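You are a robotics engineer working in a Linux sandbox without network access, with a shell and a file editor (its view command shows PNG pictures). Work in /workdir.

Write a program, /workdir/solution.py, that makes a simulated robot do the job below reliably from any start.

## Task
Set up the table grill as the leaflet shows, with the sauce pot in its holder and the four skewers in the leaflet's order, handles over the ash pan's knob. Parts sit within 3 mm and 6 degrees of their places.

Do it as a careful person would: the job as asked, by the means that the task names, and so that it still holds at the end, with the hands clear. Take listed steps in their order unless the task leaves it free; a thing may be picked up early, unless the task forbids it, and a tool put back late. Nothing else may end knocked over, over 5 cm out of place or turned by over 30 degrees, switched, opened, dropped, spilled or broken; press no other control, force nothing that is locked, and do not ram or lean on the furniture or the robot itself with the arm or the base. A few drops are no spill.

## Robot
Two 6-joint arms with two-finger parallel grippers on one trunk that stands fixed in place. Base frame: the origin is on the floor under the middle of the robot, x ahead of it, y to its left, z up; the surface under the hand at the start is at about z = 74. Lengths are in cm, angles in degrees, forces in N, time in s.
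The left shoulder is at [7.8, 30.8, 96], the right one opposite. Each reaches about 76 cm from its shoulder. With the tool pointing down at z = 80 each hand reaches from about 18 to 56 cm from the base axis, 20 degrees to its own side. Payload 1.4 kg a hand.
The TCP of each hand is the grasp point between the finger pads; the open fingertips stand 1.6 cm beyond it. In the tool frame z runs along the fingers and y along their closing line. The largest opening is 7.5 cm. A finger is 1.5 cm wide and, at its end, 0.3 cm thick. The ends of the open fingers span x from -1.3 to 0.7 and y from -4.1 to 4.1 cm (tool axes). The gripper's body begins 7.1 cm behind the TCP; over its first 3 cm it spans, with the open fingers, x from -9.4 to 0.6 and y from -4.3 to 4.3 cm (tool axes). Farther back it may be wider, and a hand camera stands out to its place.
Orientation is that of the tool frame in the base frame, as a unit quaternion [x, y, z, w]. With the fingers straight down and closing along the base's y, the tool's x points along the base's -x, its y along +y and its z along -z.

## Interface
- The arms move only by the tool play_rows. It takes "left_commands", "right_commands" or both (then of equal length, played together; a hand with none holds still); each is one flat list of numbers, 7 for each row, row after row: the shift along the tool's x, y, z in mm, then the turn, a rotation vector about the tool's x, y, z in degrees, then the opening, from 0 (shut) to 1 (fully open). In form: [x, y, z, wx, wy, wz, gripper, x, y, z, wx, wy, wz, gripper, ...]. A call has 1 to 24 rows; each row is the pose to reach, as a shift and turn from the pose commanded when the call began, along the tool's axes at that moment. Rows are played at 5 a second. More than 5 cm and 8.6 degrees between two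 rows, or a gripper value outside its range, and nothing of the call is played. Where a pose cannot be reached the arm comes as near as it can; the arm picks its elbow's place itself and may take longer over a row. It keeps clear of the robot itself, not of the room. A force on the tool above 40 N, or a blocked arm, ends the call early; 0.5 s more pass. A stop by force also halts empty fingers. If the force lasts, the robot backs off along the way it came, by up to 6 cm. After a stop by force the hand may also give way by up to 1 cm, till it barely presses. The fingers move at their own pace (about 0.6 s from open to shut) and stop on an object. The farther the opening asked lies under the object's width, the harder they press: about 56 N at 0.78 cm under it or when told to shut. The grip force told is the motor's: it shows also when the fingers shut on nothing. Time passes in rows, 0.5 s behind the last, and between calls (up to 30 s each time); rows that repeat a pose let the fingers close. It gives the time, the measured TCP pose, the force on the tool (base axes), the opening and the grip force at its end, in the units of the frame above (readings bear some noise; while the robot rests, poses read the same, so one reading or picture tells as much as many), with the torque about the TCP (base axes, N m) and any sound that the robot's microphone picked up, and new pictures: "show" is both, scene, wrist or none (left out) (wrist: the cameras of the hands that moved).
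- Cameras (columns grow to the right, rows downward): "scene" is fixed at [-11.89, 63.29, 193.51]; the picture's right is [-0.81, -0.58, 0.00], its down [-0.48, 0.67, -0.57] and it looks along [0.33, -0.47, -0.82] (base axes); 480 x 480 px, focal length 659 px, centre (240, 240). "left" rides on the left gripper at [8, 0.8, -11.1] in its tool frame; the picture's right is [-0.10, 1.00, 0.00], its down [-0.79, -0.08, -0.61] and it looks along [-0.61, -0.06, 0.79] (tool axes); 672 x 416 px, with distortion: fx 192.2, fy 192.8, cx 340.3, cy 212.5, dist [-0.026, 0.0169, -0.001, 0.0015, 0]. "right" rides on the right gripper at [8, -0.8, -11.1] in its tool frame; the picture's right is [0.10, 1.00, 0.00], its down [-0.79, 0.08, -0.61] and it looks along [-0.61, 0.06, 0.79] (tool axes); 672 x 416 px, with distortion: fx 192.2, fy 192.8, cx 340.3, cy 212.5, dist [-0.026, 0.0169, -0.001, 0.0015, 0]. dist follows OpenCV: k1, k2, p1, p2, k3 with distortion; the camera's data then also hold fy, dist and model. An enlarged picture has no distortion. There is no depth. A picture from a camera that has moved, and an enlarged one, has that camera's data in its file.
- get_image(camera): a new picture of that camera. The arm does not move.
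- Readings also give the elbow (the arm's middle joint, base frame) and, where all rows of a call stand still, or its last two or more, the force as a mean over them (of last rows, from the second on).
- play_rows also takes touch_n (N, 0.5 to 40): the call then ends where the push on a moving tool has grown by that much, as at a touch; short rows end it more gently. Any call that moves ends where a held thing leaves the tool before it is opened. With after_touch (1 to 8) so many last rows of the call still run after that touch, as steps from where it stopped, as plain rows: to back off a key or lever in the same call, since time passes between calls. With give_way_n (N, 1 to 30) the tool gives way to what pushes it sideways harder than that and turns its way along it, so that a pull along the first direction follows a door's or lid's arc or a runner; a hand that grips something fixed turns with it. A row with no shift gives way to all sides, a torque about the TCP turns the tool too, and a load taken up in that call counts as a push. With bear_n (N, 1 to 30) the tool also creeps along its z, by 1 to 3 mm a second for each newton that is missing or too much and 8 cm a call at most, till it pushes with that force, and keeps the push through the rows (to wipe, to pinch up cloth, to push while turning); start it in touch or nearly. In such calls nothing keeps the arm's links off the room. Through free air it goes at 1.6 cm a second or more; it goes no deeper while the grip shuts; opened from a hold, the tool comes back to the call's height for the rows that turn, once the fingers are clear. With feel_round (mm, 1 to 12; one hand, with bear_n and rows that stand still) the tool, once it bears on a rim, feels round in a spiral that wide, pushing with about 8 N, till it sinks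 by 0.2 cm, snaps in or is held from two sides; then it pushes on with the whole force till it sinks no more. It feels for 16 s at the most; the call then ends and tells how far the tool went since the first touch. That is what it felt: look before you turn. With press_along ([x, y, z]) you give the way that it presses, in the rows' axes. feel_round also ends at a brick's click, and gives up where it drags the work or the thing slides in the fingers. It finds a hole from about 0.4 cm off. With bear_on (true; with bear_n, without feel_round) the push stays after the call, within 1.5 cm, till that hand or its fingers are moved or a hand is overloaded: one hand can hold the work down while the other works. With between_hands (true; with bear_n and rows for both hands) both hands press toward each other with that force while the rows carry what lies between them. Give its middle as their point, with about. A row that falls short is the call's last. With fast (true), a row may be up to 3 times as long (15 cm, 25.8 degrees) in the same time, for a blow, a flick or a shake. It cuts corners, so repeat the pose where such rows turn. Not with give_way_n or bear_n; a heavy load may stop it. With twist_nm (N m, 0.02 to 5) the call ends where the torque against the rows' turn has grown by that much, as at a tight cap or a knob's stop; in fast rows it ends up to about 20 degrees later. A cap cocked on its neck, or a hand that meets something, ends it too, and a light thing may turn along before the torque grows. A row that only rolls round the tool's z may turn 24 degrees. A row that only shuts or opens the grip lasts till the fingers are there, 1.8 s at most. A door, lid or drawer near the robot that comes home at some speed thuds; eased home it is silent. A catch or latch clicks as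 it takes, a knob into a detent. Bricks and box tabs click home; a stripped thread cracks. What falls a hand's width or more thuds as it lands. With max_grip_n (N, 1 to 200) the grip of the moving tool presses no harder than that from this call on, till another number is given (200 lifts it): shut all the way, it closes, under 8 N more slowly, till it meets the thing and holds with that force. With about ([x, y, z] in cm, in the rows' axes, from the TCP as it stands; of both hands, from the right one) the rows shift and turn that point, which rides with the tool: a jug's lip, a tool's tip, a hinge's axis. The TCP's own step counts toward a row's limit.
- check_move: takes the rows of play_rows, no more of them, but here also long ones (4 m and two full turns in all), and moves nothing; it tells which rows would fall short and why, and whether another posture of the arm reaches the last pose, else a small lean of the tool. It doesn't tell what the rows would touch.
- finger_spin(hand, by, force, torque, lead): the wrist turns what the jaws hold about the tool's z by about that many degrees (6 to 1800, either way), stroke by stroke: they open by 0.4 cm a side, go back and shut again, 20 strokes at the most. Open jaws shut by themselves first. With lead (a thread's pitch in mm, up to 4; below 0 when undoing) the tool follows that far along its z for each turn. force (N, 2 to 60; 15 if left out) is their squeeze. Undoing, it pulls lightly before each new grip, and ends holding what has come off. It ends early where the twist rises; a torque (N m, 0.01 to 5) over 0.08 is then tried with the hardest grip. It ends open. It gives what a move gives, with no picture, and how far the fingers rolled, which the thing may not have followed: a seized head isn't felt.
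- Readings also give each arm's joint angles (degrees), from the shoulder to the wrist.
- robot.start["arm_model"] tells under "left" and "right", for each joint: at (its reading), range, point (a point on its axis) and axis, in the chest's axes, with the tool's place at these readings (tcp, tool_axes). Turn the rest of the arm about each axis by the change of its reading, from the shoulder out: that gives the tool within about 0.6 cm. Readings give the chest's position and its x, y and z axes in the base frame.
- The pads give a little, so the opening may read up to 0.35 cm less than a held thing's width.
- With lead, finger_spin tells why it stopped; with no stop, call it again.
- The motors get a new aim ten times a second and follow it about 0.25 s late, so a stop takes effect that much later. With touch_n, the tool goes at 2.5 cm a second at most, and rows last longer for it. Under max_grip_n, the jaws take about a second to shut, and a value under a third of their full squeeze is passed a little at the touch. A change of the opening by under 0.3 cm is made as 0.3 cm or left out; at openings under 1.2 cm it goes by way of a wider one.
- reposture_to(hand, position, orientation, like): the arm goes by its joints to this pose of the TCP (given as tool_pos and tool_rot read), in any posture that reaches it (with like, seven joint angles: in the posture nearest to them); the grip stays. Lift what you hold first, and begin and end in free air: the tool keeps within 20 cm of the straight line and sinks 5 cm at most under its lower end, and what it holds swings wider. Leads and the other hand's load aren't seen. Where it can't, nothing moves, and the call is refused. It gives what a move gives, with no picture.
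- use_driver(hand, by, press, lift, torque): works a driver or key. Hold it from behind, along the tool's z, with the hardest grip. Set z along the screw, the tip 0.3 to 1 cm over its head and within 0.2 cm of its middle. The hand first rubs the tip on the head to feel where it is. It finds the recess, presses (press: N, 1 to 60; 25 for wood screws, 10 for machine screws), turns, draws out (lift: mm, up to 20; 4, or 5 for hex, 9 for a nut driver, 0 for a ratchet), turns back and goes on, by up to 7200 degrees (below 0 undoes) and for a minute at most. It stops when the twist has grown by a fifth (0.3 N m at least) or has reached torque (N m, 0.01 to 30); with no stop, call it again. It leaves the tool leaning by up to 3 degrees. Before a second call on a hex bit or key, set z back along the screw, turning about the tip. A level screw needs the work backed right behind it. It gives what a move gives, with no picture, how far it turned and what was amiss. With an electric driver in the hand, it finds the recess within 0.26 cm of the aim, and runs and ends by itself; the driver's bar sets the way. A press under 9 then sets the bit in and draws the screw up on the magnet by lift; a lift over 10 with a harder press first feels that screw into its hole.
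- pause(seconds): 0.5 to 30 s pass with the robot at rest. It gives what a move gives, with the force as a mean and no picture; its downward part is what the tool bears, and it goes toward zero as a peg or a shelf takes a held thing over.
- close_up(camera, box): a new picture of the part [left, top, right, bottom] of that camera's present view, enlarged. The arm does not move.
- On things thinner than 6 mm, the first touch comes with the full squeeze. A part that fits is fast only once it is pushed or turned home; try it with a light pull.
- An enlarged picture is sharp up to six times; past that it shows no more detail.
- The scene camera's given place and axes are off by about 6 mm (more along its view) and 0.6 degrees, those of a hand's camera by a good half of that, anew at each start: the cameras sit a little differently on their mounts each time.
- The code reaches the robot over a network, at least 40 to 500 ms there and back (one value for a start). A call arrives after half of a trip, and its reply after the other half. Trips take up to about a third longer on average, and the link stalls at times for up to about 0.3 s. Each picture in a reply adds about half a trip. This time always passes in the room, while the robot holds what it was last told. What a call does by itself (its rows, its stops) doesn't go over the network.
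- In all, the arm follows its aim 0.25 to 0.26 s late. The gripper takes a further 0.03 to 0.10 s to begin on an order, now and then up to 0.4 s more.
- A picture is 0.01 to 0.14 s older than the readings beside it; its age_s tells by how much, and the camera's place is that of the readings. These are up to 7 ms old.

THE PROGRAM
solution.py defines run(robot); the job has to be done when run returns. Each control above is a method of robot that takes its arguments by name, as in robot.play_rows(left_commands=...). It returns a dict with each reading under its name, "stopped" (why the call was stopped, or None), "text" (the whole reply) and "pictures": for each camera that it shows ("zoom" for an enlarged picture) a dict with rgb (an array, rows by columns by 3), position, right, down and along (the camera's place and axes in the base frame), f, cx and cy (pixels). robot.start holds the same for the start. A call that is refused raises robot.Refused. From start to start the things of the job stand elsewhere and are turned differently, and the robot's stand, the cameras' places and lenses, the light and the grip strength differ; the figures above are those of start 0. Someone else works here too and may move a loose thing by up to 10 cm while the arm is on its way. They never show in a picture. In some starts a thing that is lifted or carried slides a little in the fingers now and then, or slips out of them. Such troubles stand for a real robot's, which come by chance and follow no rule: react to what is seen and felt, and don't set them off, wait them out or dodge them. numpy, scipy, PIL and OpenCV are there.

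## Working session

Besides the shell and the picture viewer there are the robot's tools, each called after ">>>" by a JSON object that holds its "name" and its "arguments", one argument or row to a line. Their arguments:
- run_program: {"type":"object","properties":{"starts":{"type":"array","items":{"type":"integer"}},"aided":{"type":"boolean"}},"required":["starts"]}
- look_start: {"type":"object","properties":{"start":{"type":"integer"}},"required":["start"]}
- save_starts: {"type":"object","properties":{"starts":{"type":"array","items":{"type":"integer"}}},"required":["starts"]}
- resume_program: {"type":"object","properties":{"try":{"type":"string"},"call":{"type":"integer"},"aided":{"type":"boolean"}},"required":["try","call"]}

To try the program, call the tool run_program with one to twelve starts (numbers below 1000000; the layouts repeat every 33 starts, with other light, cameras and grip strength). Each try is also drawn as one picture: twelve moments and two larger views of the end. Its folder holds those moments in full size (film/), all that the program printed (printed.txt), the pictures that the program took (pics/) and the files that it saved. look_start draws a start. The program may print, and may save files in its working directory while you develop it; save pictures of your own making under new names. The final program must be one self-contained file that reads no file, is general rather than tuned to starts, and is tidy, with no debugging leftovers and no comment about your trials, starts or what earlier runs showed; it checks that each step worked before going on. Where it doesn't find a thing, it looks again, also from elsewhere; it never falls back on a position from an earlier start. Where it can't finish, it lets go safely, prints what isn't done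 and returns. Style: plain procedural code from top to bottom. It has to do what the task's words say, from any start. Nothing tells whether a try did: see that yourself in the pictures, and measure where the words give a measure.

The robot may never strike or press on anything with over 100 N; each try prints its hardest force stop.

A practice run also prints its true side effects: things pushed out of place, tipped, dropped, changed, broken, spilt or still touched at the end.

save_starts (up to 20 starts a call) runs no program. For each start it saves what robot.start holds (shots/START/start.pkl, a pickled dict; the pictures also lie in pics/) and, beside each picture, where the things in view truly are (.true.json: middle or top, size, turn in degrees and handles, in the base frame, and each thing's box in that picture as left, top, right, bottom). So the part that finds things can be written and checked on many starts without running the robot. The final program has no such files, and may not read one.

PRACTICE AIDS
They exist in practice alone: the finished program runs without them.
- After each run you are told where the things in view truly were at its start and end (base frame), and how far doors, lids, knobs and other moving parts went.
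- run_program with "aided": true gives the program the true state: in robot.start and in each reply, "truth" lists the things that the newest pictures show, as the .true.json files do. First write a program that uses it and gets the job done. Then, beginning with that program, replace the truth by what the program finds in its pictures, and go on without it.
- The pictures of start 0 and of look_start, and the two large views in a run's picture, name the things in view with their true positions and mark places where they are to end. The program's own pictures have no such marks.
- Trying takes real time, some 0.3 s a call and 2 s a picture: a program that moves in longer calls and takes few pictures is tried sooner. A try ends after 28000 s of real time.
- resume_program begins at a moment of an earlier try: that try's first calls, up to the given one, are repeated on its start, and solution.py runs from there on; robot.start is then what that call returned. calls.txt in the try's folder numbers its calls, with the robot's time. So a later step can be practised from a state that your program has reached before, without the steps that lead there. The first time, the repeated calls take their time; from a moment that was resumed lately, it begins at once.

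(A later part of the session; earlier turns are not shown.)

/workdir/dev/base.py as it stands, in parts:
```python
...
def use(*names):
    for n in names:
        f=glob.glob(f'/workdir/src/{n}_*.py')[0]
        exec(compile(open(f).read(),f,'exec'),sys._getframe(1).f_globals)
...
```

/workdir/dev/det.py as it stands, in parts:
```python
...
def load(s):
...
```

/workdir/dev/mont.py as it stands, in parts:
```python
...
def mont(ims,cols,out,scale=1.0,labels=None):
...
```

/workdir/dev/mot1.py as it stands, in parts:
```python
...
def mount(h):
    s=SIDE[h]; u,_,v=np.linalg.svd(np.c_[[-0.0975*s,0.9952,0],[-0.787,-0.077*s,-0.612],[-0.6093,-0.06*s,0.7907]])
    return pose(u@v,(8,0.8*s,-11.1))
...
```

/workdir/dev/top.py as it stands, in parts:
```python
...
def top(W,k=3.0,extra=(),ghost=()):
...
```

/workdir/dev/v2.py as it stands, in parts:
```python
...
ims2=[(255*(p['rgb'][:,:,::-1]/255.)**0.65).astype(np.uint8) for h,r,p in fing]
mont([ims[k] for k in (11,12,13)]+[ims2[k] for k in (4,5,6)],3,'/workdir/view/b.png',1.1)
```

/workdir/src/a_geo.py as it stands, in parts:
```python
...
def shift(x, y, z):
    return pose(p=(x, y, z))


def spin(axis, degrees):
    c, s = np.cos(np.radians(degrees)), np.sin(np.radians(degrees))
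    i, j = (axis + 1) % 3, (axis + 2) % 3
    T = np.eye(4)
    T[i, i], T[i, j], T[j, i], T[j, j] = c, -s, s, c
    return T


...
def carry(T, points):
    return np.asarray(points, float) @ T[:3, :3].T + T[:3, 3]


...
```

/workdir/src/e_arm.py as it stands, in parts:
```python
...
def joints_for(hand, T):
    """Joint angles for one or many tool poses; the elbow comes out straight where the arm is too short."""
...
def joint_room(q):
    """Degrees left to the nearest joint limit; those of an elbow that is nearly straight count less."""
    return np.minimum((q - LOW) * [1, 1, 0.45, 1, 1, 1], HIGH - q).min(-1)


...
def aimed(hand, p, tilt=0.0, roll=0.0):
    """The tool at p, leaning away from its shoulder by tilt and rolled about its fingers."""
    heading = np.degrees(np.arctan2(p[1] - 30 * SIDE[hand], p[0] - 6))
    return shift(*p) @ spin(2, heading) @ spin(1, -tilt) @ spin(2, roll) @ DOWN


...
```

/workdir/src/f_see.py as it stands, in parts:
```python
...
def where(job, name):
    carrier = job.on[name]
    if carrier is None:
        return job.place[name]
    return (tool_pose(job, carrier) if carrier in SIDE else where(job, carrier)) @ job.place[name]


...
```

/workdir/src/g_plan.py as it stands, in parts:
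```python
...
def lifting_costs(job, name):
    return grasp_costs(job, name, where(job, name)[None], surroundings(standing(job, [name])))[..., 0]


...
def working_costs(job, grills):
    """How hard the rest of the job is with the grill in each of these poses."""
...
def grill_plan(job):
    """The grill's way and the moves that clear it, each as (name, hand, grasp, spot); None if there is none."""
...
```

```bash
cd /workdir; cat dev/base.py dev/mot1.py dev/det.py dev/top.py dev/mklay.py dev/mont.py; cat solution.py; cat dev/cal.py
```

```text
import pickle,sys,time,json,glob
sys.path.insert(0,'/workdir/dev')
from mont import mont
def use(*names):
    for n in names:
        f=glob.glob(f'/workdir/src/{n}_*.py')[0]
        exec(compile(open(f).read(),f,'exec'),sys._getframe(1).f_globals)
import numpy as np, cv2
np.set_printoptions(precision=2,suppress=True,linewidth=200)
from base import *
use('a','b','c','d','e')
def read_pose(r,h): return pose(Rotation.from_quat(r[h+'_tool_rot']).as_matrix(),r[h+'_tool_pos'])
def six(q): return np.delete(np.array(q,float),2)
def row(C,T,g):
    v=to_six(inv(C)@T); return list(v[:3]*10)+list(v[3:])+[g]
def fk(h,q): return arm_frames(h,q)[-1]
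def jpath(h,A,B,sp=4.0,sr=7.5):
    qa,qb=joints_for(h,A),joints_for(h,B)
    assert joint_room(qb)>0,qb
    for n in range(1,200):
        P=[fk(h,qa+(qb-qa)*k/n) for k in range(n+1)]
        d=np.array([gap(P[k+1],P[k]) for k in range(n)]).max(0)
        if d[0]<sp and d[1]<sr: return P[1:]
def lpath(A,B,sp=2.0,sr=4):
    d,a=gap(A,B); n=int(max(d/sp,a/sr))+1
    return [blend(A,B,(k+1)/n) for k in range(n)]
class M: pass
def init(robot):
    M.robot=robot; M.r=robot.start; M.cmd={h:read_pose(robot.start,h) for h in SIDE}; M.g={h:1.0 for h in SIDE}
def play(h,P,**kw):
    for i in range(0,len(P),24):
        Q=P[i:i+24]
        M.r=M.robot.play_rows(**{h+'_commands':[float(x) for T in Q for x in row(M.cmd[h],T,M.g[h])]},**kw)
        M.cmd[h]=Q[-1]
        if M.r['stopped']: print('STOP',M.r['stopped']); M.cmd[h]=read_pose(M.r,h); break
    return M.r
def goto(h,T,**kw): return play(h,jpath(h,M.cmd[h],T),**kw)
def tool(h,p,tilt=0,roll=0,az=None,lean=0):
    if az is None: az=np.degrees(np.arctan2(p[1]-30*SIDE[h],p[0]-6))
    return shift(*p)@spin(2,az)@spin(1,-tilt)@spin(0,lean)@spin(2,roll)@DOWN
NAMES={'table grill':'grill','ash pan':'ash pan','fire grate':'grate','rail stand':'rail stand','skewer rest':'skewer rest','sauce pot':'pot','sausage skewer':'sausage','maize skewer':'maize','pepper skewer':'pepper','cheese skewer':'cheese'}
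def true_poses(things):
    out={}
    for t in things:
        n=t['name'];T=flat(*t['centre'][:2],t['yaw'],t['centre'][2]-t['size'][2]/2)
        if n=='table grill': T=T@shift(-3.05,0,0)
        if n=='ash pan': T=T@shift(0,-4.55,0)
        if n=='rail stand': T=T@spin(2,90)
        if n.endswith('skewer'): T=flat(*t['centre'][:2],t['yaw'],t['centre'][2])@shift(0,3.45,0)
        if n=='notched rail': out[RAILS[RAILS[0] in out]]=T
        elif n in NAMES: out[NAMES[n]]=T
    return out
def start_truth(s):
    T={}
    for c in ['scene','left','right']:
        for t in json.load(open(f'/workdir/shots/{s%33}/pics/000_{c}.true.json'))['things']: T[(t['name'],tuple(t['centre']))]=t
    return true_poses(T.values())
def mount(h):
    s=SIDE[h]; u,_,v=np.linalg.svd(np.c_[[-0.0975*s,0.9952,0],[-0.787,-0.077*s,-0.612],[-0.6093,-0.06*s,0.7907]])
    return pose(u@v,(8,0.8*s,-11.1))
def overlay(pic,cam,items,scale=2,cover=()):
    im=cv2.resize(pic['rgb'][:,:,::-1],None,fx=scale,fy=scale,interpolation=cv2.INTER_CUBIC)
    for sh,T in items:
        i=edges_in_view(pic,cam,sh,T,[x for x in items if x[0] is not sh or x[1] is not T]+list(cover))
        if len(i)==0: continue
        _,px,ru,ln=edge_lines(pic,inv(cam)@T,sh,i)
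        for p,r,l in zip(px,ru,ln):
            a,b=((p+0.5+r*s*l*0.25)*scale-0.5 for s in(-1,1))
            cv2.line(im,tuple((a*16).astype(int)),tuple((b*16).astype(int)),(0,255,0),1,cv2.LINE_AA,4)
    return im
from base import *
from types import SimpleNamespace
use('a','b','c','d','e','f')
from mot1 import true_poses,mount,overlay
VERB=[]
def TRACE(*a): VERB.append(' '.join(map(str,a)))
def load(s):
    L=pickle.load(open(f'/workdir/runs/012_start{s}/log.pkl','rb')); T={}
    for tr in [L['start']['truth']]+[v[4] for v in L['views']]:
        for t in tr: T[(t['name'],tuple(t['centre']))]=t
    W=true_poses(T.values())
    for t in T.values():
        if t['name']=='leaflet': W['leaflet']=flat(*t['centre'][:2],t['yaw'])
    views=[]
    for h,r,full,pics,tr in L['views']:
        tool=given_pose(full)@inv(mount(h))
        views.append({'hand':h,'read':tool,'joints':read_joints(r,h),'tool':tool,'guess':tool,'slack':(.7,.7,.7,3,3,3),'cover':hull(hand_solids(7.5,0.3)),'pictures':[prepare(p,mount(h)) for p in pics[:2]]})
    return views,W
def test(s):
    t0=time.time();views,W=load(s);later=views[2:];views=views[:2];VERB.clear()
    job=SimpleNamespace(on={},place={},wood={},lost=set(),error={h:np.zeros(12) for h in SIDE},doubt={h:np.diag(ERROR_AT_FIRST**2) for h in SIDE},last_seen_at={})
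    for v in views: learn_wood(job,v)
    views=anchor(job,views)
    if not views: return f'{s} no grill'
    improve(job,views)
    for v in views: learn_error(job,v)
    for v in later:
        if v['hand'] in job.last_seen_at:
            v['tool']=v['guess']=corrected(v['hand'],job.error[v['hand']],v['joints'],v['read']);v['slack']=(.6,.6,.6,1,1,1);views.append(v)
    improve(job,views,(1,1,1,.8,.6,.4,.3,.2))
    for n in ['ash pan','skewer rest','rail stand','grate','pot','leaflet',*RAILS,*FOODS]: enter(job,views,n)
    o=f'{s} views {len(views)} t {time.time()-t0:.0f} '
    X=W['grill']@inv(where(job,'grill')); o+='frame %.1f %.1f '%gap(W['grill'],where(job,'grill'))
    for n in SHAPES:
        if n not in job.place: o+=f' NO {n};'
        elif n in W:
            c=[gap(X@where(job,n),W[m]@spin(2,a)) for m in (RAILS if n in RAILS else [n]) for a in ((0,180) if n in ('grate','rail stand','skewer rest',*RAILS) else (0,))]
            d,a=min(c,key=lambda g:g[0]+g[1]/5)
            if d>0.8 or (a>3 and n!='pot'): o+=f' {n} {d:.1f} {a:.0f};'
    open(f'/workdir/view/det{s}.txt','w').write('\n'.join(VERB)+'\n')
    mont([overlay(p,v['tool']@p['mount'],[(SHAPES[n],where(job,n)) for n in job.place],1,[(v['cover'],v['tool'])])[::-1,::-1] for v in views for p in v['pictures'][::-1]],2,f'/workdir/view/det{s}.png')
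    return o
if __name__=='__main__':
    from multiprocessing import Pool
    cv2.setNumThreads(1)
    with Pool(2) as p:
        for o in p.imap(test,[int(a) for a in sys.argv[1:]] or [1,3,5,9,11,12,13,14,15,19,20,23]): print(o,flush=True)
from mot1 import *
COL={'red':(40,40,200),'black':(40,40,40),'steel':(190,170,150),'brown':(40,70,120),'mirror':(200,200,200),'blue':(200,80,20),'handle':(60,90,190),'yellow':(0,210,240),'cream':(200,235,245),'green':(40,130,40),'paper':(255,255,255)}
def top(W,k=3.0,extra=(),ghost=()):
    im=np.full((int(85*k),int(150*k),3),(140,175,205),np.uint8)
    px=lambda p:(np.c_[65-p[:,1],95-p[:,0]]*k*16).astype(np.int32)
    for n,T in sorted(W.items(),key=lambda x:x[1][2,3]):
        if n not in SHAPES: continue
        for c,s in SHAPES[n]['parts']:
            cv2.fillConvexPoly(im,cv2.convexHull(px(carry(T,s.reshape(-1,3)))),COL[c],cv2.LINE_AA,4)
        if n=='grill': cv2.polylines(im,[px(carry(T,[(-7,-7,0),(7,-7,0)]))],False,(0,255,0),2,cv2.LINE_AA,4)
    for n,T in ghost:
        for c,s in SHAPES[n]['parts']:
            cv2.polylines(im,[cv2.convexHull(px(carry(T,s.reshape(-1,3))))],True,(255,0,255),1,cv2.LINE_AA,4)
        if n=='grill': cv2.polylines(im,[px(carry(T,[(-7,-7,0),(7,-7,0)]))],False,(0,255,0),2,cv2.LINE_AA,4)
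    for P,c in extra: cv2.polylines(im,[px(np.array(P,float))],False,c,1,cv2.LINE_AA,4)
    for s in(-1,1): cv2.circle(im,tuple(px(np.array([[6.,30*s]]))[0]),int(50*k*16),(255,255,255),1,cv2.LINE_AA,4)
    return im
if __name__=='__main__':
    S=[1,2,3,4,6,7,9,11,12,13,14,17,19,22,23,24,27,29,30,15]
    mont([top(start_truth(s)) for s in S],4,'/workdir/view/a.png',1,S)
from base import *
use('a','b','c','d','e','f','g')
from mot1 import start_truth,overlay
def TRACE(*a): pass
out={};ims=[]
for s in range(33):
    W=start_truth(s);d=pickle.load(open(f'/workdir/shots/{s}/start.pkl','rb'))
    if 'skewer rest' not in W: W['skewer rest']=W['cheese']@shift(2.4,0,-3.3)
    sh=d['pictures']['scene'];C=given_pose(sh)
    v={'hand':'scene','tool':C,'guess':C,'slack':(.6,.6,.6,.6,.6,.6),'cover':hull([box(0,.1,0,.1,-9,-8)]),'pictures':[prepare(sh,np.eye(4))]}
    job=SimpleNamespace(on={n:None for n in W},place=dict(W),wood={},lost=set());learn_wood(job,v)
    v['tool']=match(job,[v],list(W),(1,1,.7,.5,.4,.3),slack={n:(.02,)*6 for n in W})[0][0]
    seeds=flats(np.arange(62,92,2.),np.arange(-60,-14,2.),np.arange(-110,-70,9))
    r=locate(job,steadied([v]),'leaflet',candidates(job,[v],'leaflet',seeds))
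    p=v['pictures'][0];xs=np.arange(14,45,.5);prof=[]
    for x in xs:
        P=carry(inv(v['tool']),flats([x],np.arange(-70,20,1.),[0])[:,:3,3]);P=P[in_frame(p,P)]
        prof.append(np.mean(likeness((tints(sample(p['tones'][0],project(p,P)[None]))[0]-job.wood['scene'])*[0.3,1,1],'wood')>0.25) if len(P) else 0)
    prof=np.array(prof);k=np.argmax(prof[4:]+prof[3:-1]-prof[1:-3]-prof[:-4]);edge=xs[k+2]
    xmin=min(carry(T,SHAPES[n]['corners'])[:,0].min() for n,T in W.items() if n not in FOODS and n!='grill')
    if r: W['leaflet']=r[1]['leaflet']
    out[s]=(W,edge);print(s,'edge',edge,'xmin %.1f'%xmin,r and ('leaf %.0f %.0f %.0f'%(*W['leaflet'][:2,3],yaw_of(W['leaflet']))),end=' | ')
pickle.dump(out,open('lays.pkl','wb'))
import sys,cv2,numpy as np
def mont(ims,cols,out,scale=1.0,labels=None):
    ims=[cv2.imread(i) if isinstance(i,str) else i for i in ims]
    if scale!=1: ims=[cv2.resize(i,None,fx=scale,fy=scale,interpolation=cv2.INTER_AREA if scale<1 else cv2.INTER_CUBIC) for i in ims]
    h=max(i.shape[0] for i in ims); w=max(i.shape[1] for i in ims)
    rows=(len(ims)+cols-1)//cols
    S=np.zeros((rows*h,cols*w,3),np.uint8)
    for k,i in enumerate(ims):
        if i.ndim==2: i=cv2.cvtColor(i,cv2.COLOR_GRAY2BGR)
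        i=i.copy()
        if labels: cv2.putText(i,str(labels[k]),(4,16),0,0.5,(0,255,255),1)
        S[k//cols*h:k//cols*h+i.shape[0],k%cols*w:k%cols*w+i.shape[1]]=i
    cv2.imwrite(out,S)
if __name__=='__main__':
    import os
    mont(sys.argv[4:],int(sys.argv[2]),sys.argv[1],float(sys.argv[3]),[os.path.basename(a)[:-4] for a in sys.argv[4:]])
import sys; sys.path.insert(0,'/workdir/dev')
from mot1 import *
D=np.array([1,1,-1,-1,1,1.])
def both(P,**kw):
    n=max(len(p) for p in P.values())
    P={h:[P[h][min(i,len(P[h])-1)] for i in range(n)] for h in P}
    for i in range(0,n,24):
        M.r=M.robot.play_rows(**{h+'_commands':[float(x) for T in P[h][i:i+24] for x in row(M.cmd[h],T,M.g[h])] for h in P},**kw)
        for h in P: M.cmd[h]=P[h][i:i+24][-1]
    return M.r
def run(robot):
    init(robot); log={'start':{k:v for k,v in robot.start.items() if k not in('pictures',)},'views':[]}
    for k,(p,tilt) in enumerate([((27,30,103),8),((42,16,114),36)]):
        T={h:aimed(h,np.array(p)*[1,SIDE[h],1],tilt) for h in SIDE}
        both({h:jpath(h,M.cmd[h],T[h]) for h in SIDE})
        q={h:joints_for(h,T[h]) for h in SIDE}; res=[]
        for a in (3,0,-3,0):
            both({h:lpath(M.cmd[h],fk(h,q[h]+a*D),0.7,1)+[fk(h,q[h]+a*D)]*2 for h in SIDE}); res.append([(joints_for(h,read_pose(M.r,h))-q[h]-a*D)*D for h in SIDE])
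        res=np.array(res); print(((res[1]+res[2]-res[0]-res[3])/4).ravel())
        r=robot.pause(seconds=0.5)
        for h in SIDE:
            full=robot.get_image(camera=h)
            if k==0 and h=='left': log['keys']=(list(full),full['text'],r['text'])
            pics=[robot.close_up(camera=h,box=b)['pictures']['zoom'] for b in ([0,0,336,208],[336,0,672,208],[230,160,450,296])]
            log['views'].append((h,{k:v for k,v in r.items() if k!='truth'},full['pictures'][h],pics,full.get('truth')))
    log['scene']=robot.get_image(camera='scene')
    pickle.dump(log,open('log.pkl','wb'))
from mot1 import *
def align(pic,cam,items,R=8):
    P=[];D=[];Ln=[]
    for sh,T in items:
        i=edges_in_view(pic,cam,sh,T,[x for x in items if x[0] is not sh or x[1] is not T])
        if len(i)==0: continue
        V=inv(cam)@T; se,px,ru,ln=edge_lines(pic,V,sh,i); P.append(se); D.append(sh['runs'][i]@V[:3,:3].T); Ln.append(ln*(0.3 if sh is SHAPES['grate'] else 1))
    P,D,Ln=map(np.concatenate,(P,D,Ln))
    k=np.random.default_rng(0).choice(len(P),300,p=Ln/Ln.sum()); P,D=P[k],D[k]
    a=np.arange(-R,R+.1,0.7); rv=np.stack(np.meshgrid(a,a,np.arange(-R,R+.1,1.5)),-1).reshape(-1,3)
    Rm=Rotation.from_rotvec(rv,degrees=True).as_matrix()
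    s=edge_scores(pic,2,P@Rm,D@Rm).mean(1)
    out=[]
    for k in np.argsort(-s)[:300]:
        if all(np.linalg.norm(rv[k]-rv[j])>2.5 for j in out): out.append(k)
        if len(out)==3: break
    return [cam@pose(Rm[k]) for k in out]
if __name__=='__main__':
  ims=[];res={}
  for s in (2,17,25):
    log,fing,tr=pickle.load(open(f'/workdir/runs/007_start{s}/log.pkl','rb')); W=true_poses(tr)
    items=[(SHAPES[k],T) for k,T in W.items()]
    res[s]=[]
    for h,r,p,Tc in log:
        pic=prepare(p); best=None
        for c0 in align(pic,pic['given'],items):
            ties=[(None,k,T,[.04,.04,.03,.05,.05,.3] if k!='pot' else [.04]*6) for k,T in W.items()]+[(None,'c',pic['given'],[2,2,2,6,6,6])]
            ps,sh,dbt=fit({**W,'c':c0},ties,[(pic,'c',k,SHAPES[k]) for k in W],[.8,.6,.5,.4,.3,.2,.15,.1,.07,.05],[(SHAPES[k],k) for k in W])
            sc=sum(a*b for a,b in sh.values())/sum(b for a,b in sh.values())
            if best is None or sc>best[0]: best=(sc,ps,dbt)
            if sc>0.6: break
        sc,ps,dbt=best
        Tt=ps['c']@inv(mount(h)); Tr=read_pose(r,h)
        res[s].append((h,six(r[h+'_joint angles']),Tr,ps['c'],sc,dbt['c'],Tc,pic['given'],r[h+'_force']))
        if s==2: print(h[0],'%.2f'%sc,six(r[h+'_joint angles']).astype(int),'tcp',Tt[:3,3]-Tr[:3,3],'rot',to_six(Tt@inv(Tr))[3:],'sd %.2f %.2f'%(dbt['c'][:3].max(),dbt['c'][3:].max()))
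        if len(res[s]) in (1,40): ims.append(overlay(pic,ps['c'],[(SHAPES[k],ps[k]) for k in W],1))
  pickle.dump(res,open('/workdir/dev/cal.pkl','wb'))
  mont(ims,3,'/workdir/view/a.png',0.9)
```

View /workdir/start0/pics/000_scene.png

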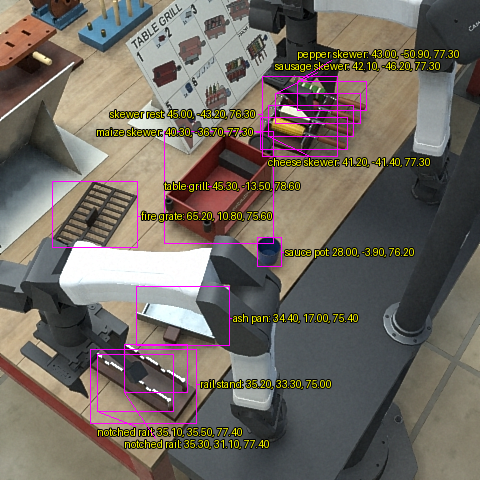

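```bash
cd /workdir/dev; cat > plan.py <<'E'
from base import *
use('a','b','c','d','e','f','g')
from top import top
def TRACE(*a): pass
L=pickle.load(open('lays.pkl','rb'))
def mkjob(s):
    W,edge=L[s]
    job=SimpleNamespace(on={},place={},wood={},lost=set(),error={h:np.zeros(12) for h in SIDE},order=list(FOODS))
    for n,T in W.items(): put(job,n,None,T)
    for n in RAILS: put(job,n,'rail stand',inv(W['rail stand'])@W[n])
    for n in FOODS:
        if W[n][2,3]>76.8: put(job,n,'skewer rest',inv(W['skewer rest'])@W[n])
    P=np.vstack([carry(T,SHAPES[n]['corners']) for n,T in W.items() if n not in FOODS and n not in('leaflet',)])
    job.table=(P[:,0].min()-2,P[:,0].max(),P[:,1].min()-2,P[:,1].max()+2)
    return job
def test(s):
    job=mkjob(s);t=time.time()
    lc={n:lifting_costs(job,n).min() for n in PARTS}
    r=grill_plan(job)
    o=f'{s} t {time.time()-t:.1f} lift '+' '.join('%.1f'%c for c in lc.values())
    W={n:where(job,n) for n in job.place}
    if r is None: return o+' NONE',top(W)
    way,moves=r
    o+=f' way {len(way)} turn {gap(way[0],way[-1])[1]:.0f} d {gap(way[0],way[-1])[0]:.0f} work {working_costs(job,way[-1:])[0]:.1f} {[m[:2] for m in moves]}'
    return o,top(W,extra=[(way[:,:2,3],(255,255,0))],ghost=[('grill',way[-1])]+[(m[0],m[3]) for m in moves])
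if __name__=='__main__':
    from multiprocessing import Pool
    cv2.setNumThreads(1);ims=[];S=[int(a) for a in sys.argv[1:]] or list(range(33))
    with Pool(2) as p:
        for o,im in p.imap(test,S): print(o,flush=True);ims.append(im)
    mont(ims[:17],4,'/workdir/view/a.png',1,S[:17])
    if len(ims)>17: mont(ims[17:],4,'/workdir/view/b.png',1,S[17:])
E
OMP_NUM_THREADS=1 timeout 550 python3 plan.py
```

```text
0 t 2.8 lift 0.0 1.0 0.0 0.0 0.0 0.0 0.0 0.0 0.0 way 7 turn 40 d 13 work 7.0 [('pot', 'right')]
1 t 1.8 lift 0.0 0.6 0.2 0.1 0.0 0.0 0.0 0.0 0.0 way 9 turn 80 d 13 work 4.3 [('ash pan', 'right')]
2 t 1.4 lift 0.0 inf 0.0 0.0 0.0 0.0 0.0 0.2 0.0 way 9 turn 80 d 9 work 11.5 []
3 t 2.4 lift 0.0 0.2 0.0 0.0 0.0 0.0 0.0 0.0 0.0 way 7 turn 60 d 13 work 4.6 [('pot', 'right')]
4 t 2.0 lift 0.0 0.7 0.0 0.1 0.0 0.0 0.0 0.0 0.0 way 18 turn 160 d 11 work 7.0 [('pot', 'right')]
5 t 2.3 lift 0.0 0.5 0.0 0.0 0.0 0.0 0.0 0.0 0.0 way 1 turn 0 d 0 work 5.3 [('pot', 'right')]
6 t 1.8 lift 0.0 0.9 0.0 0.0 0.0 0.0 0.0 0.0 0.0 way 7 turn 60 d 9 work 4.5 [('ash pan', 'left')]
7 t 2.1 lift 0.0 0.8 0.2 0.2 0.0 0.0 0.0 0.0 0.0 way 19 turn 180 d 16 work 4.9 [('pot', 'left')]
8 t 2.5 lift 0.0 0.3 0.0 0.1 0.0 0.0 0.0 0.0 0.0 way 9 turn 80 d 13 work 10.0 [('pot', 'right')]
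9 t 1.7 lift 0.0 0.6 0.4 0.4 0.0 0.0 0.0 0.0 0.0 way 5 turn 40 d 9 work 10.8 [('ash pan', 'right')]
10 t 2.0 lift 0.0 inf 0.2 0.3 0.0 0.0 0.0 0.0 0.0 way 5 turn 20 d 9 work 10.5 [('pot', 'right')]
11 t 1.6 lift inf inf 0.2 0.2 0.0 0.0 0.1 0.0 0.0 way 8 turn 60 d 6 work 17.9 [('pot', 'right')]
12 t 2.4 lift 0.0 0.5 0.0 0.0 0.0 0.0 1.7 0.0 0.0 way 9 turn 80 d 8 work 7.9 [('pot', 'left')]
13 t 1.8 lift 0.0 0.7 0.4 0.2 0.0 0.0 0.0 0.0 0.0 way 11 turn 100 d 0 work 6.6 []
14 t 1.9 lift 0.0 inf 0.2 0.2 0.2 0.0 0.0 0.0 0.0 way 19 turn 180 d 14 work 11.1 [('pot', 'right')]
15 t 2.6 lift 0.0 0.2 0.0 0.0 0.0 0.0 1.0 0.0 0.0 way 1 turn 0 d 0 work 5.6 [('pot', 'right')]
16 t 2.3 lift 0.2 0.7 0.0 0.0 0.0 0.0 0.0 0.0 0.0 way 1 turn 0 d 0 work 9.9 [('pot', 'left')]
17 t 2.3 lift 0.0 0.5 0.0 0.0 0.0 0.0 0.3 0.0 0.0 way 12 turn 100 d 16 work 4.5 [('pot', 'right')]
18 t 2.1 lift 0.0 0.0 0.0 0.0 0.0 0.0 0.0 0.0 0.0 way 11 turn 20 d 20 work 8.8 [('pot', 'right')]
19 t 0.6 lift inf 0.5 0.2 0.0 0.0 0.0 0.0 0.0 0.0 NONE
20 t 3.0 lift 0.0 0.9 0.4 0.4 0.0 0.0 0.0 0.0 0.0 NONE
21 t 1.3 lift 0.2 inf 0.0 0.0 0.7 0.0 0.0 0.0 0.0 way 3 turn 20 d 4 work 12.7 []
22 t 1.5 lift 0.0 inf 0.0 0.0 0.2 0.0 0.0 0.2 0.0 way 13 turn 120 d 16 work 11.8 []
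23 t 2.3 lift 0.0 0.5 0.0 0.0 0.0 0.0 0.0 0.0 0.0 way 11 turn 100 d 9 work 5.0 [('maize', 'right')]
24 t 3.1 lift 0.0 0.5 0.2 0.1 0.0 0.0 0.0 0.0 0.0 NONE
25 t 1.7 lift 0.0 0.9 0.0 0.0 0.0 0.0 0.0 0.0 0.0 way 3 turn 0 d 6 work 6.3 []
26 t 1.3 lift 0.5 inf 0.2 0.2 0.0 0.0 0.0 0.1 0.0 way 5 turn 20 d 9 work 14.0 []
27 t 1.7 lift 0.0 0.2 0.0 0.0 0.0 0.0 0.0 0.0 0.0 way 9 turn 60 d 16 work 3.9 []
28 t 2.3 lift 0.0 1.0 0.2 0.2 0.0 0.0 inf 0.0 0.0 way 1 turn 0 d 0 work 16.2 [('pot', 'right')]
29 t 3.1 lift 0.0 0.5 0.0 0.0 0.0 0.0 0.0 0.0 0.0 way 9 turn 20 d 16 work 7.0 [('pot', 'right'), ('maize', 'right')]
30 t 1.7 lift 0.0 0.3 0.0 0.0 0.7 0.0 0.0 0.0 0.0 way 1 turn 0 d 0 work 5.6 []
31 t 2.0 lift 0.0 inf 0.2 0.2 0.0 0.2 0.0 0.2 0.0 way 5 turn 0 d 9 work 15.0 [('pot', 'right')]
32 t 1.9 lift 0.0 inf 0.2 0.0 0.0 0.0 0.0 0.0 0.0 way 1 turn 0 d 0 work 12.6 [('pot', 'left')]
```

View /workdir/view/a.png

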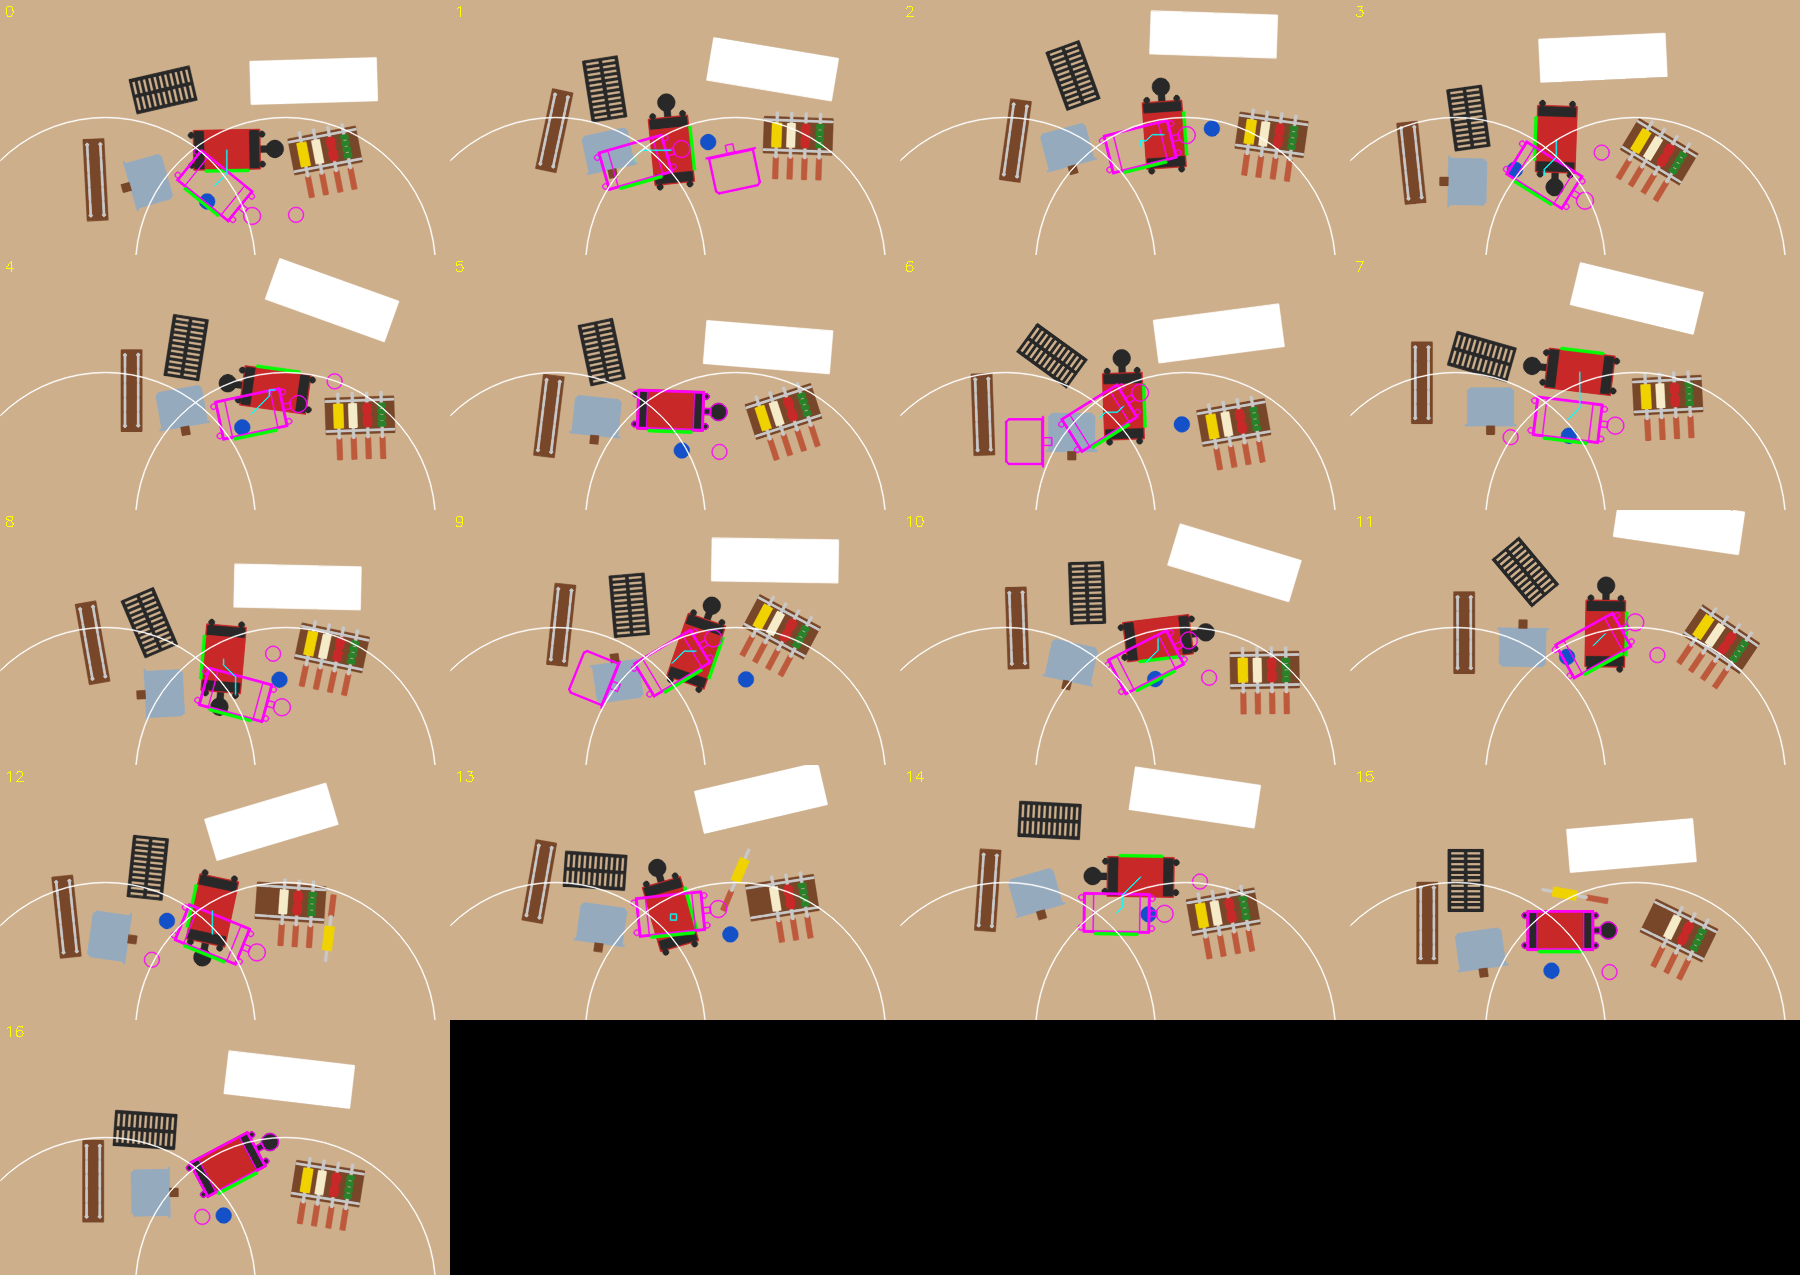

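View /workdir/view/b.png

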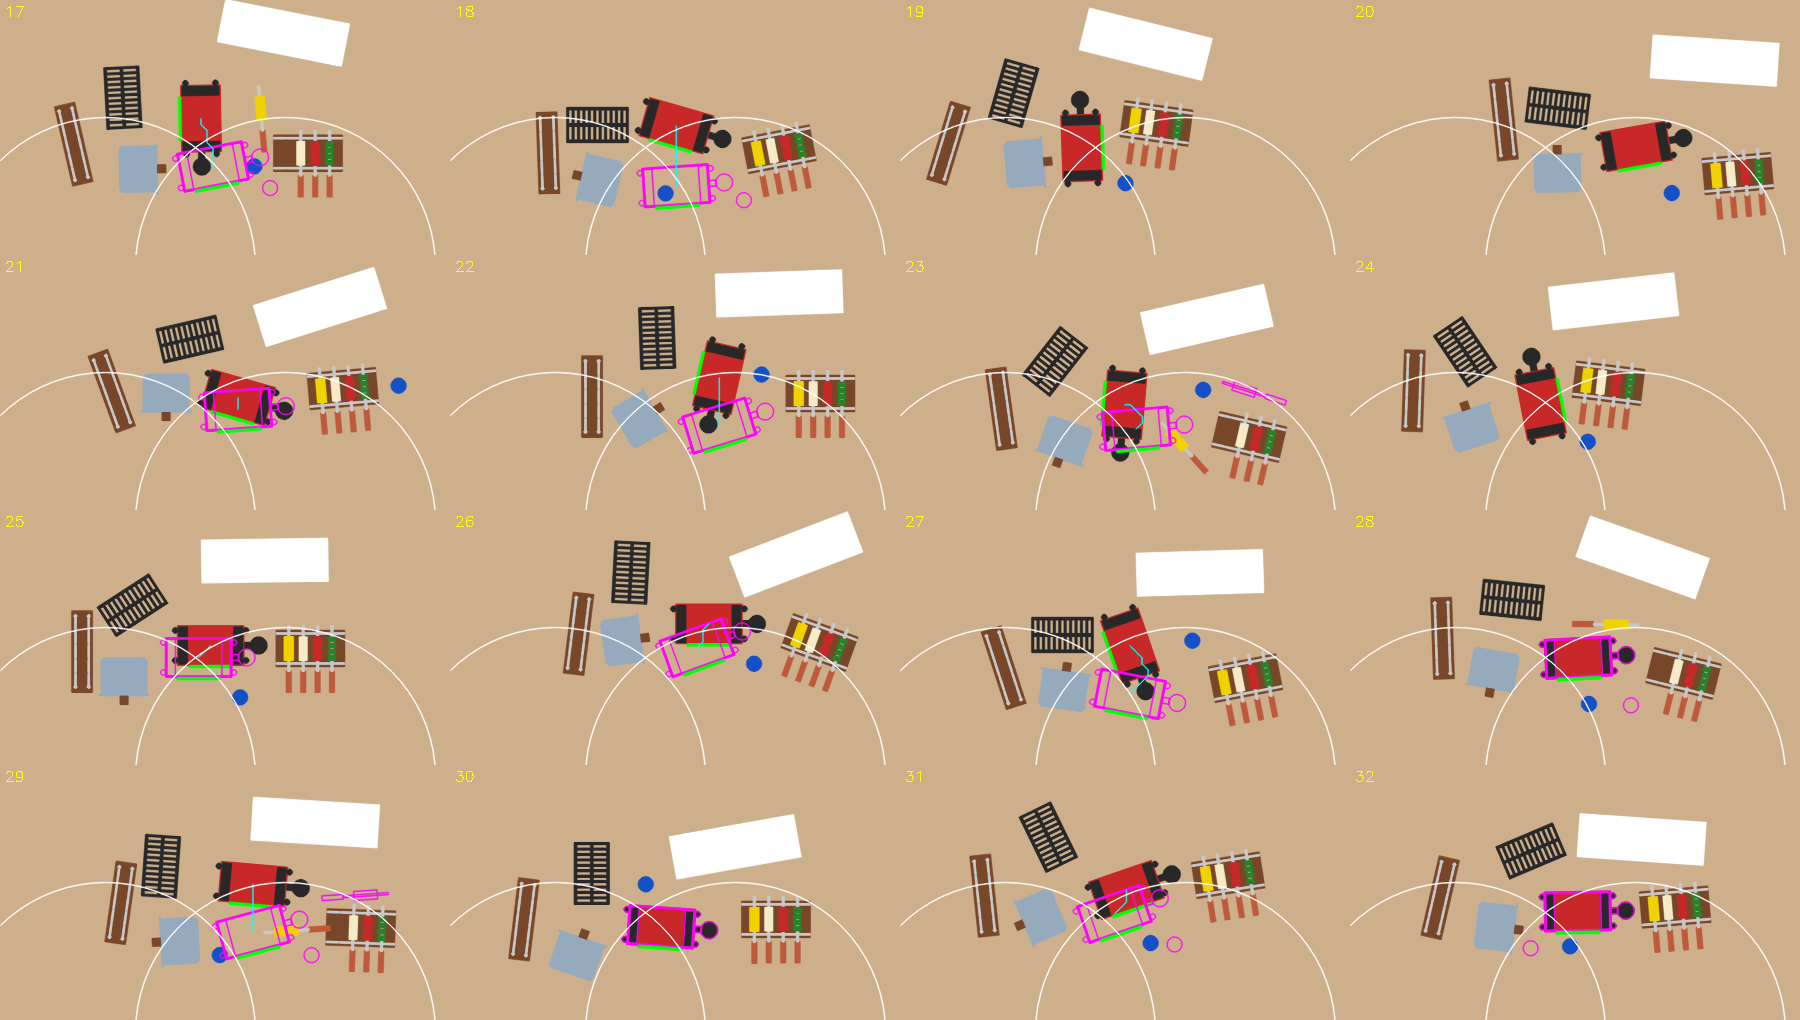

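```bash
cd /workdir/dev; cat > t.py <<'E'
from mot1 import *
for p,t in [((32,24,113),14),((34,24,110),14),((36,26,112),14),((46,28,116),32),((48,28,112),32),((22,48,104),0),((24,50,102),0),((20,52,100),0)]:
    T=shift(*p)@spin(1,-t)@DOWN if t else aimed('left',p)
    q=joints_for('left',T);print(p,t,q,joint_room(q),(T@mount('left'))[:3,3])
L=pickle.load(open('/workdir/runs/012_start1/log.pkl','rb'))
print([p['rgb'].shape for p in L['views'][0][3]],[p['f'] for p in L['views'][0][3]],L['keys'][0],L['keys'][2][:900])
print(L['views'][0][4][:2])
E
python3 t.py; cat ../runs/012_start1/calls.txt | head -20; ls ../runs/012_start1 ../runs/012_start1/pics | head -30
```

```text
(32, 24, 113) 14 [12.88  6.57 60.24 99.53 93.09 12.51] -11.532726853071082 [ 21.55  24.8  121.83]
(34, 24, 110) 14 [11.99  6.58 68.35 91.36 92.88 11.65] -3.3640968547771166 [ 23.55  24.8  118.83]
(36, 26, 112) 14 [ 7.53 13.72 54.28 98.11 91.82  7.31] -10.107904663879907 [ 25.55  26.8  120.83]
(46, 28, 116) 32 [ 3.28 32.06 18.2  97.78 91.74  2.78] -9.782280193272811 [ 33.33  28.8  121.17]
(48, 28, 112) 32 [ 3.1  23.13 45.72 79.19 91.64  2.63] 8.814341631773402 [ 35.33  28.8  117.17]
(22, 48, 104) 0 [-48.37   4.15  86.55  89.3   90.     0.  ] -1.2977996474797635 [ 16.09  42.55 115.1 ]
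(24, 50, 102) 0 [-48.01   9.6   85.04  85.36  90.     0.  ] 2.6371550756075948 [ 18.05  44.59 113.1 ]
(20, 52, 100) 0 [-57.53   7.22  92.35  80.42  90.     0.  ] 7.57848780494848 [ 15.03  45.68 111.1 ]
[(416, 672, 3), (416, 672, 3), (416, 672, 3)] [383.0, 383.0, 581.4] ['stopped', 'text', 'taken', 'truth', 'pictures'] t: 10.2
left_tool_pos: [26.14, 30.01, 102.78]
left_tool_rot: [0.001, 0.998, -0.007, 0.061]
left_force: [-4.1, 1.8, -3.7]
left_mean force: [-4.24, 1.38, -3.87]
left_ft_torque: [-0.07, 0.12, -0.02]
left_opening: 7.5
left_gripper_force: 0.0
left_joint angles: [-0.6, -11.1, 0.0, 102.9, 81.3, 89.1, -0.7]
left_elbow: [2.91, 30.0, 121.91]
right_tool_pos: [26.32, -29.95, 102.68]
right_tool_rot: [-0.002, 0.998, 0.003, 0.06]
right_force: [-4.2, -2.1, -4.4]
right_mean force: [-4.32, -1.95, -4.07]
right_ft_torque: [0.06, 0.06, 0.07]
right_opening: 7.5
right_gripper_force: 0.0
right_joint angles: [-0.1, -10.8, 0.0, 102.8, 81.0, 89.6, -0.3]
right_elbow: [3.11, -30.01, 121.91]
chest position: [0.01, -0.0, 95.98]
chest axes: [[1.0, 0.0, 0.0], [0.0, 1.0, 0.0], [0.0, 0.0, 1.0]]
[{'name': 'table grill', 'centre': [48.1, -8.3, 78.6], 'size': [31.5, 13.0, 9.2], 'yaw': 6.0, 'tilt': 0, 'foot_top_z': [74.0, 83.2]}, {'name': 'ash pan', 'centre': [43.5, 12.2, 75.4], 'size': [16.8, 15.3, 2.8], 'yaw': -78.0, 'tilt': 0, 'foot_top_z': [74.0, 76.8]}]
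1 1.4 s play_rows
2 3.3 s play_rows
3 5.2 s play_rows
4 7.1 s play_rows
5 9.0 s play_rows
6 10.2 s pause
7 10.4 s get_image
8 10.7 s close_up
9 10.9 s close_up
10 11.2 s close_up
11 11.5 s get_image
12 11.8 s close_up
13 12.1 s close_up
14 12.4 s close_up
15 14.7 s play_rows
16 16.8 s play_rows
17 18.9 s play_rows
18 21.0 s play_rows
19 23.1 s play_rows
20 24.3 s pause
../runs/012_start1:
calls.txt
film
film.png
log.pkl
pics
printed.txt
solution.py

../runs/012_start1/pics:
000_left.json
000_left.png
000_right.json
000_right.png
000_scene.json
000_scene.png
009_left.json
009_left.png
010_zoom.json
010_zoom.png
011_zoom.json
011_zoom.png
012_zoom.json
012_zoom.png
013_right.json
013_right.png
014_zoom.json
014_zoom.png
015_zoom.json
015_zoom.png
```

```bash
cd /workdir/dev; cat > t.py <<'E'
from mot1 import *
for t in (10,14,18,22,26,32,38):
  for x in (26,32,38,44,50):
    zs=[z for z in np.arange(90,130,1.) if joint_room(joints_for('left',shift(x,26,z)@spin(1,-t)@DOWN))>4]
    if zs:
        c=(shift(x,26,zs[-1])@spin(1,-t)@DOWN@mount('left'))[:3,3];h=c[2]-74
        print(t,x,zs[-1],'cam',c[[0,2]].round(),'sees %.0f..%.0f'%(c[0]+h*np.tan(np.radians(t-9)),c[0]+h*np.tan(np.radians(t+37))),end=' | ')
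  print()
E
python3 t.py
```

```text
10 26 105.0 cam [ 16. 115.] sees 17..60 | 10 32 105.0 cam [ 22. 115.] sees 23..66 | 10 38 104.0 cam [ 28. 114.] sees 29..71 | 10 44 102.0 cam [ 34. 112.] sees 35..74 | 10 50 98.0 cam [ 40. 108.] sees 41..76 | 
14 26 106.0 cam [ 16. 115.] sees 19..66 | 14 32 107.0 cam [ 22. 116.] sees 25..73 | 14 38 106.0 cam [ 28. 115.] sees 31..78 | 14 44 104.0 cam [ 34. 113.] sees 37..82 | 14 50 100.0 cam [ 40. 109.] sees 43..83 | 
18 26 107.0 cam [ 15. 115.] sees 21..74 | 18 32 109.0 cam [ 21. 117.] sees 28..82 | 18 38 108.0 cam [ 27. 116.] sees 34..87 | 18 44 107.0 cam [ 33. 115.] sees 39..92 | 18 50 103.0 cam [ 39. 111.] sees 45..92 | 
22 26 109.0 cam [ 14. 116.] sees 24..85 | 22 32 110.0 cam [ 20. 117.] sees 30..92 | 22 38 110.0 cam [ 26. 117.] sees 36..98 | 22 44 109.0 cam [ 32. 116.] sees 42..103 | 22 50 106.0 cam [ 38. 113.] sees 47..104 | 
26 26 110.0 cam [ 14. 116.] sees 27..97 | 26 32 112.0 cam [ 20. 118.] sees 34..107 | 26 38 112.0 cam [ 26. 118.] sees 40..113 | 26 44 111.0 cam [ 32. 117.] sees 45..117 | 26 50 108.0 cam [ 38. 114.] sees 50..117 | 
32 26 113.0 cam [ 13. 118.] sees 32..128 | 32 32 115.0 cam [ 19. 120.] sees 39..140 | 32 38 115.0 cam [ 25. 120.] sees 45..146 | 32 44 114.0 cam [ 31. 119.] sees 51..149 | 32 50 111.0 cam [ 37. 116.] sees 55..147 | 
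38 26 116.0 cam [ 13. 120.] sees 38..184 | 38 32 118.0 cam [ 19. 122.] sees 45..197 | 38 38 118.0 cam [ 25. 122.] sees 51..203 | 38 44 117.0 cam [ 31. 121.] sees 57..206 | 38 50 115.0 cam [ 37. 119.] sees 62..204 | 
```

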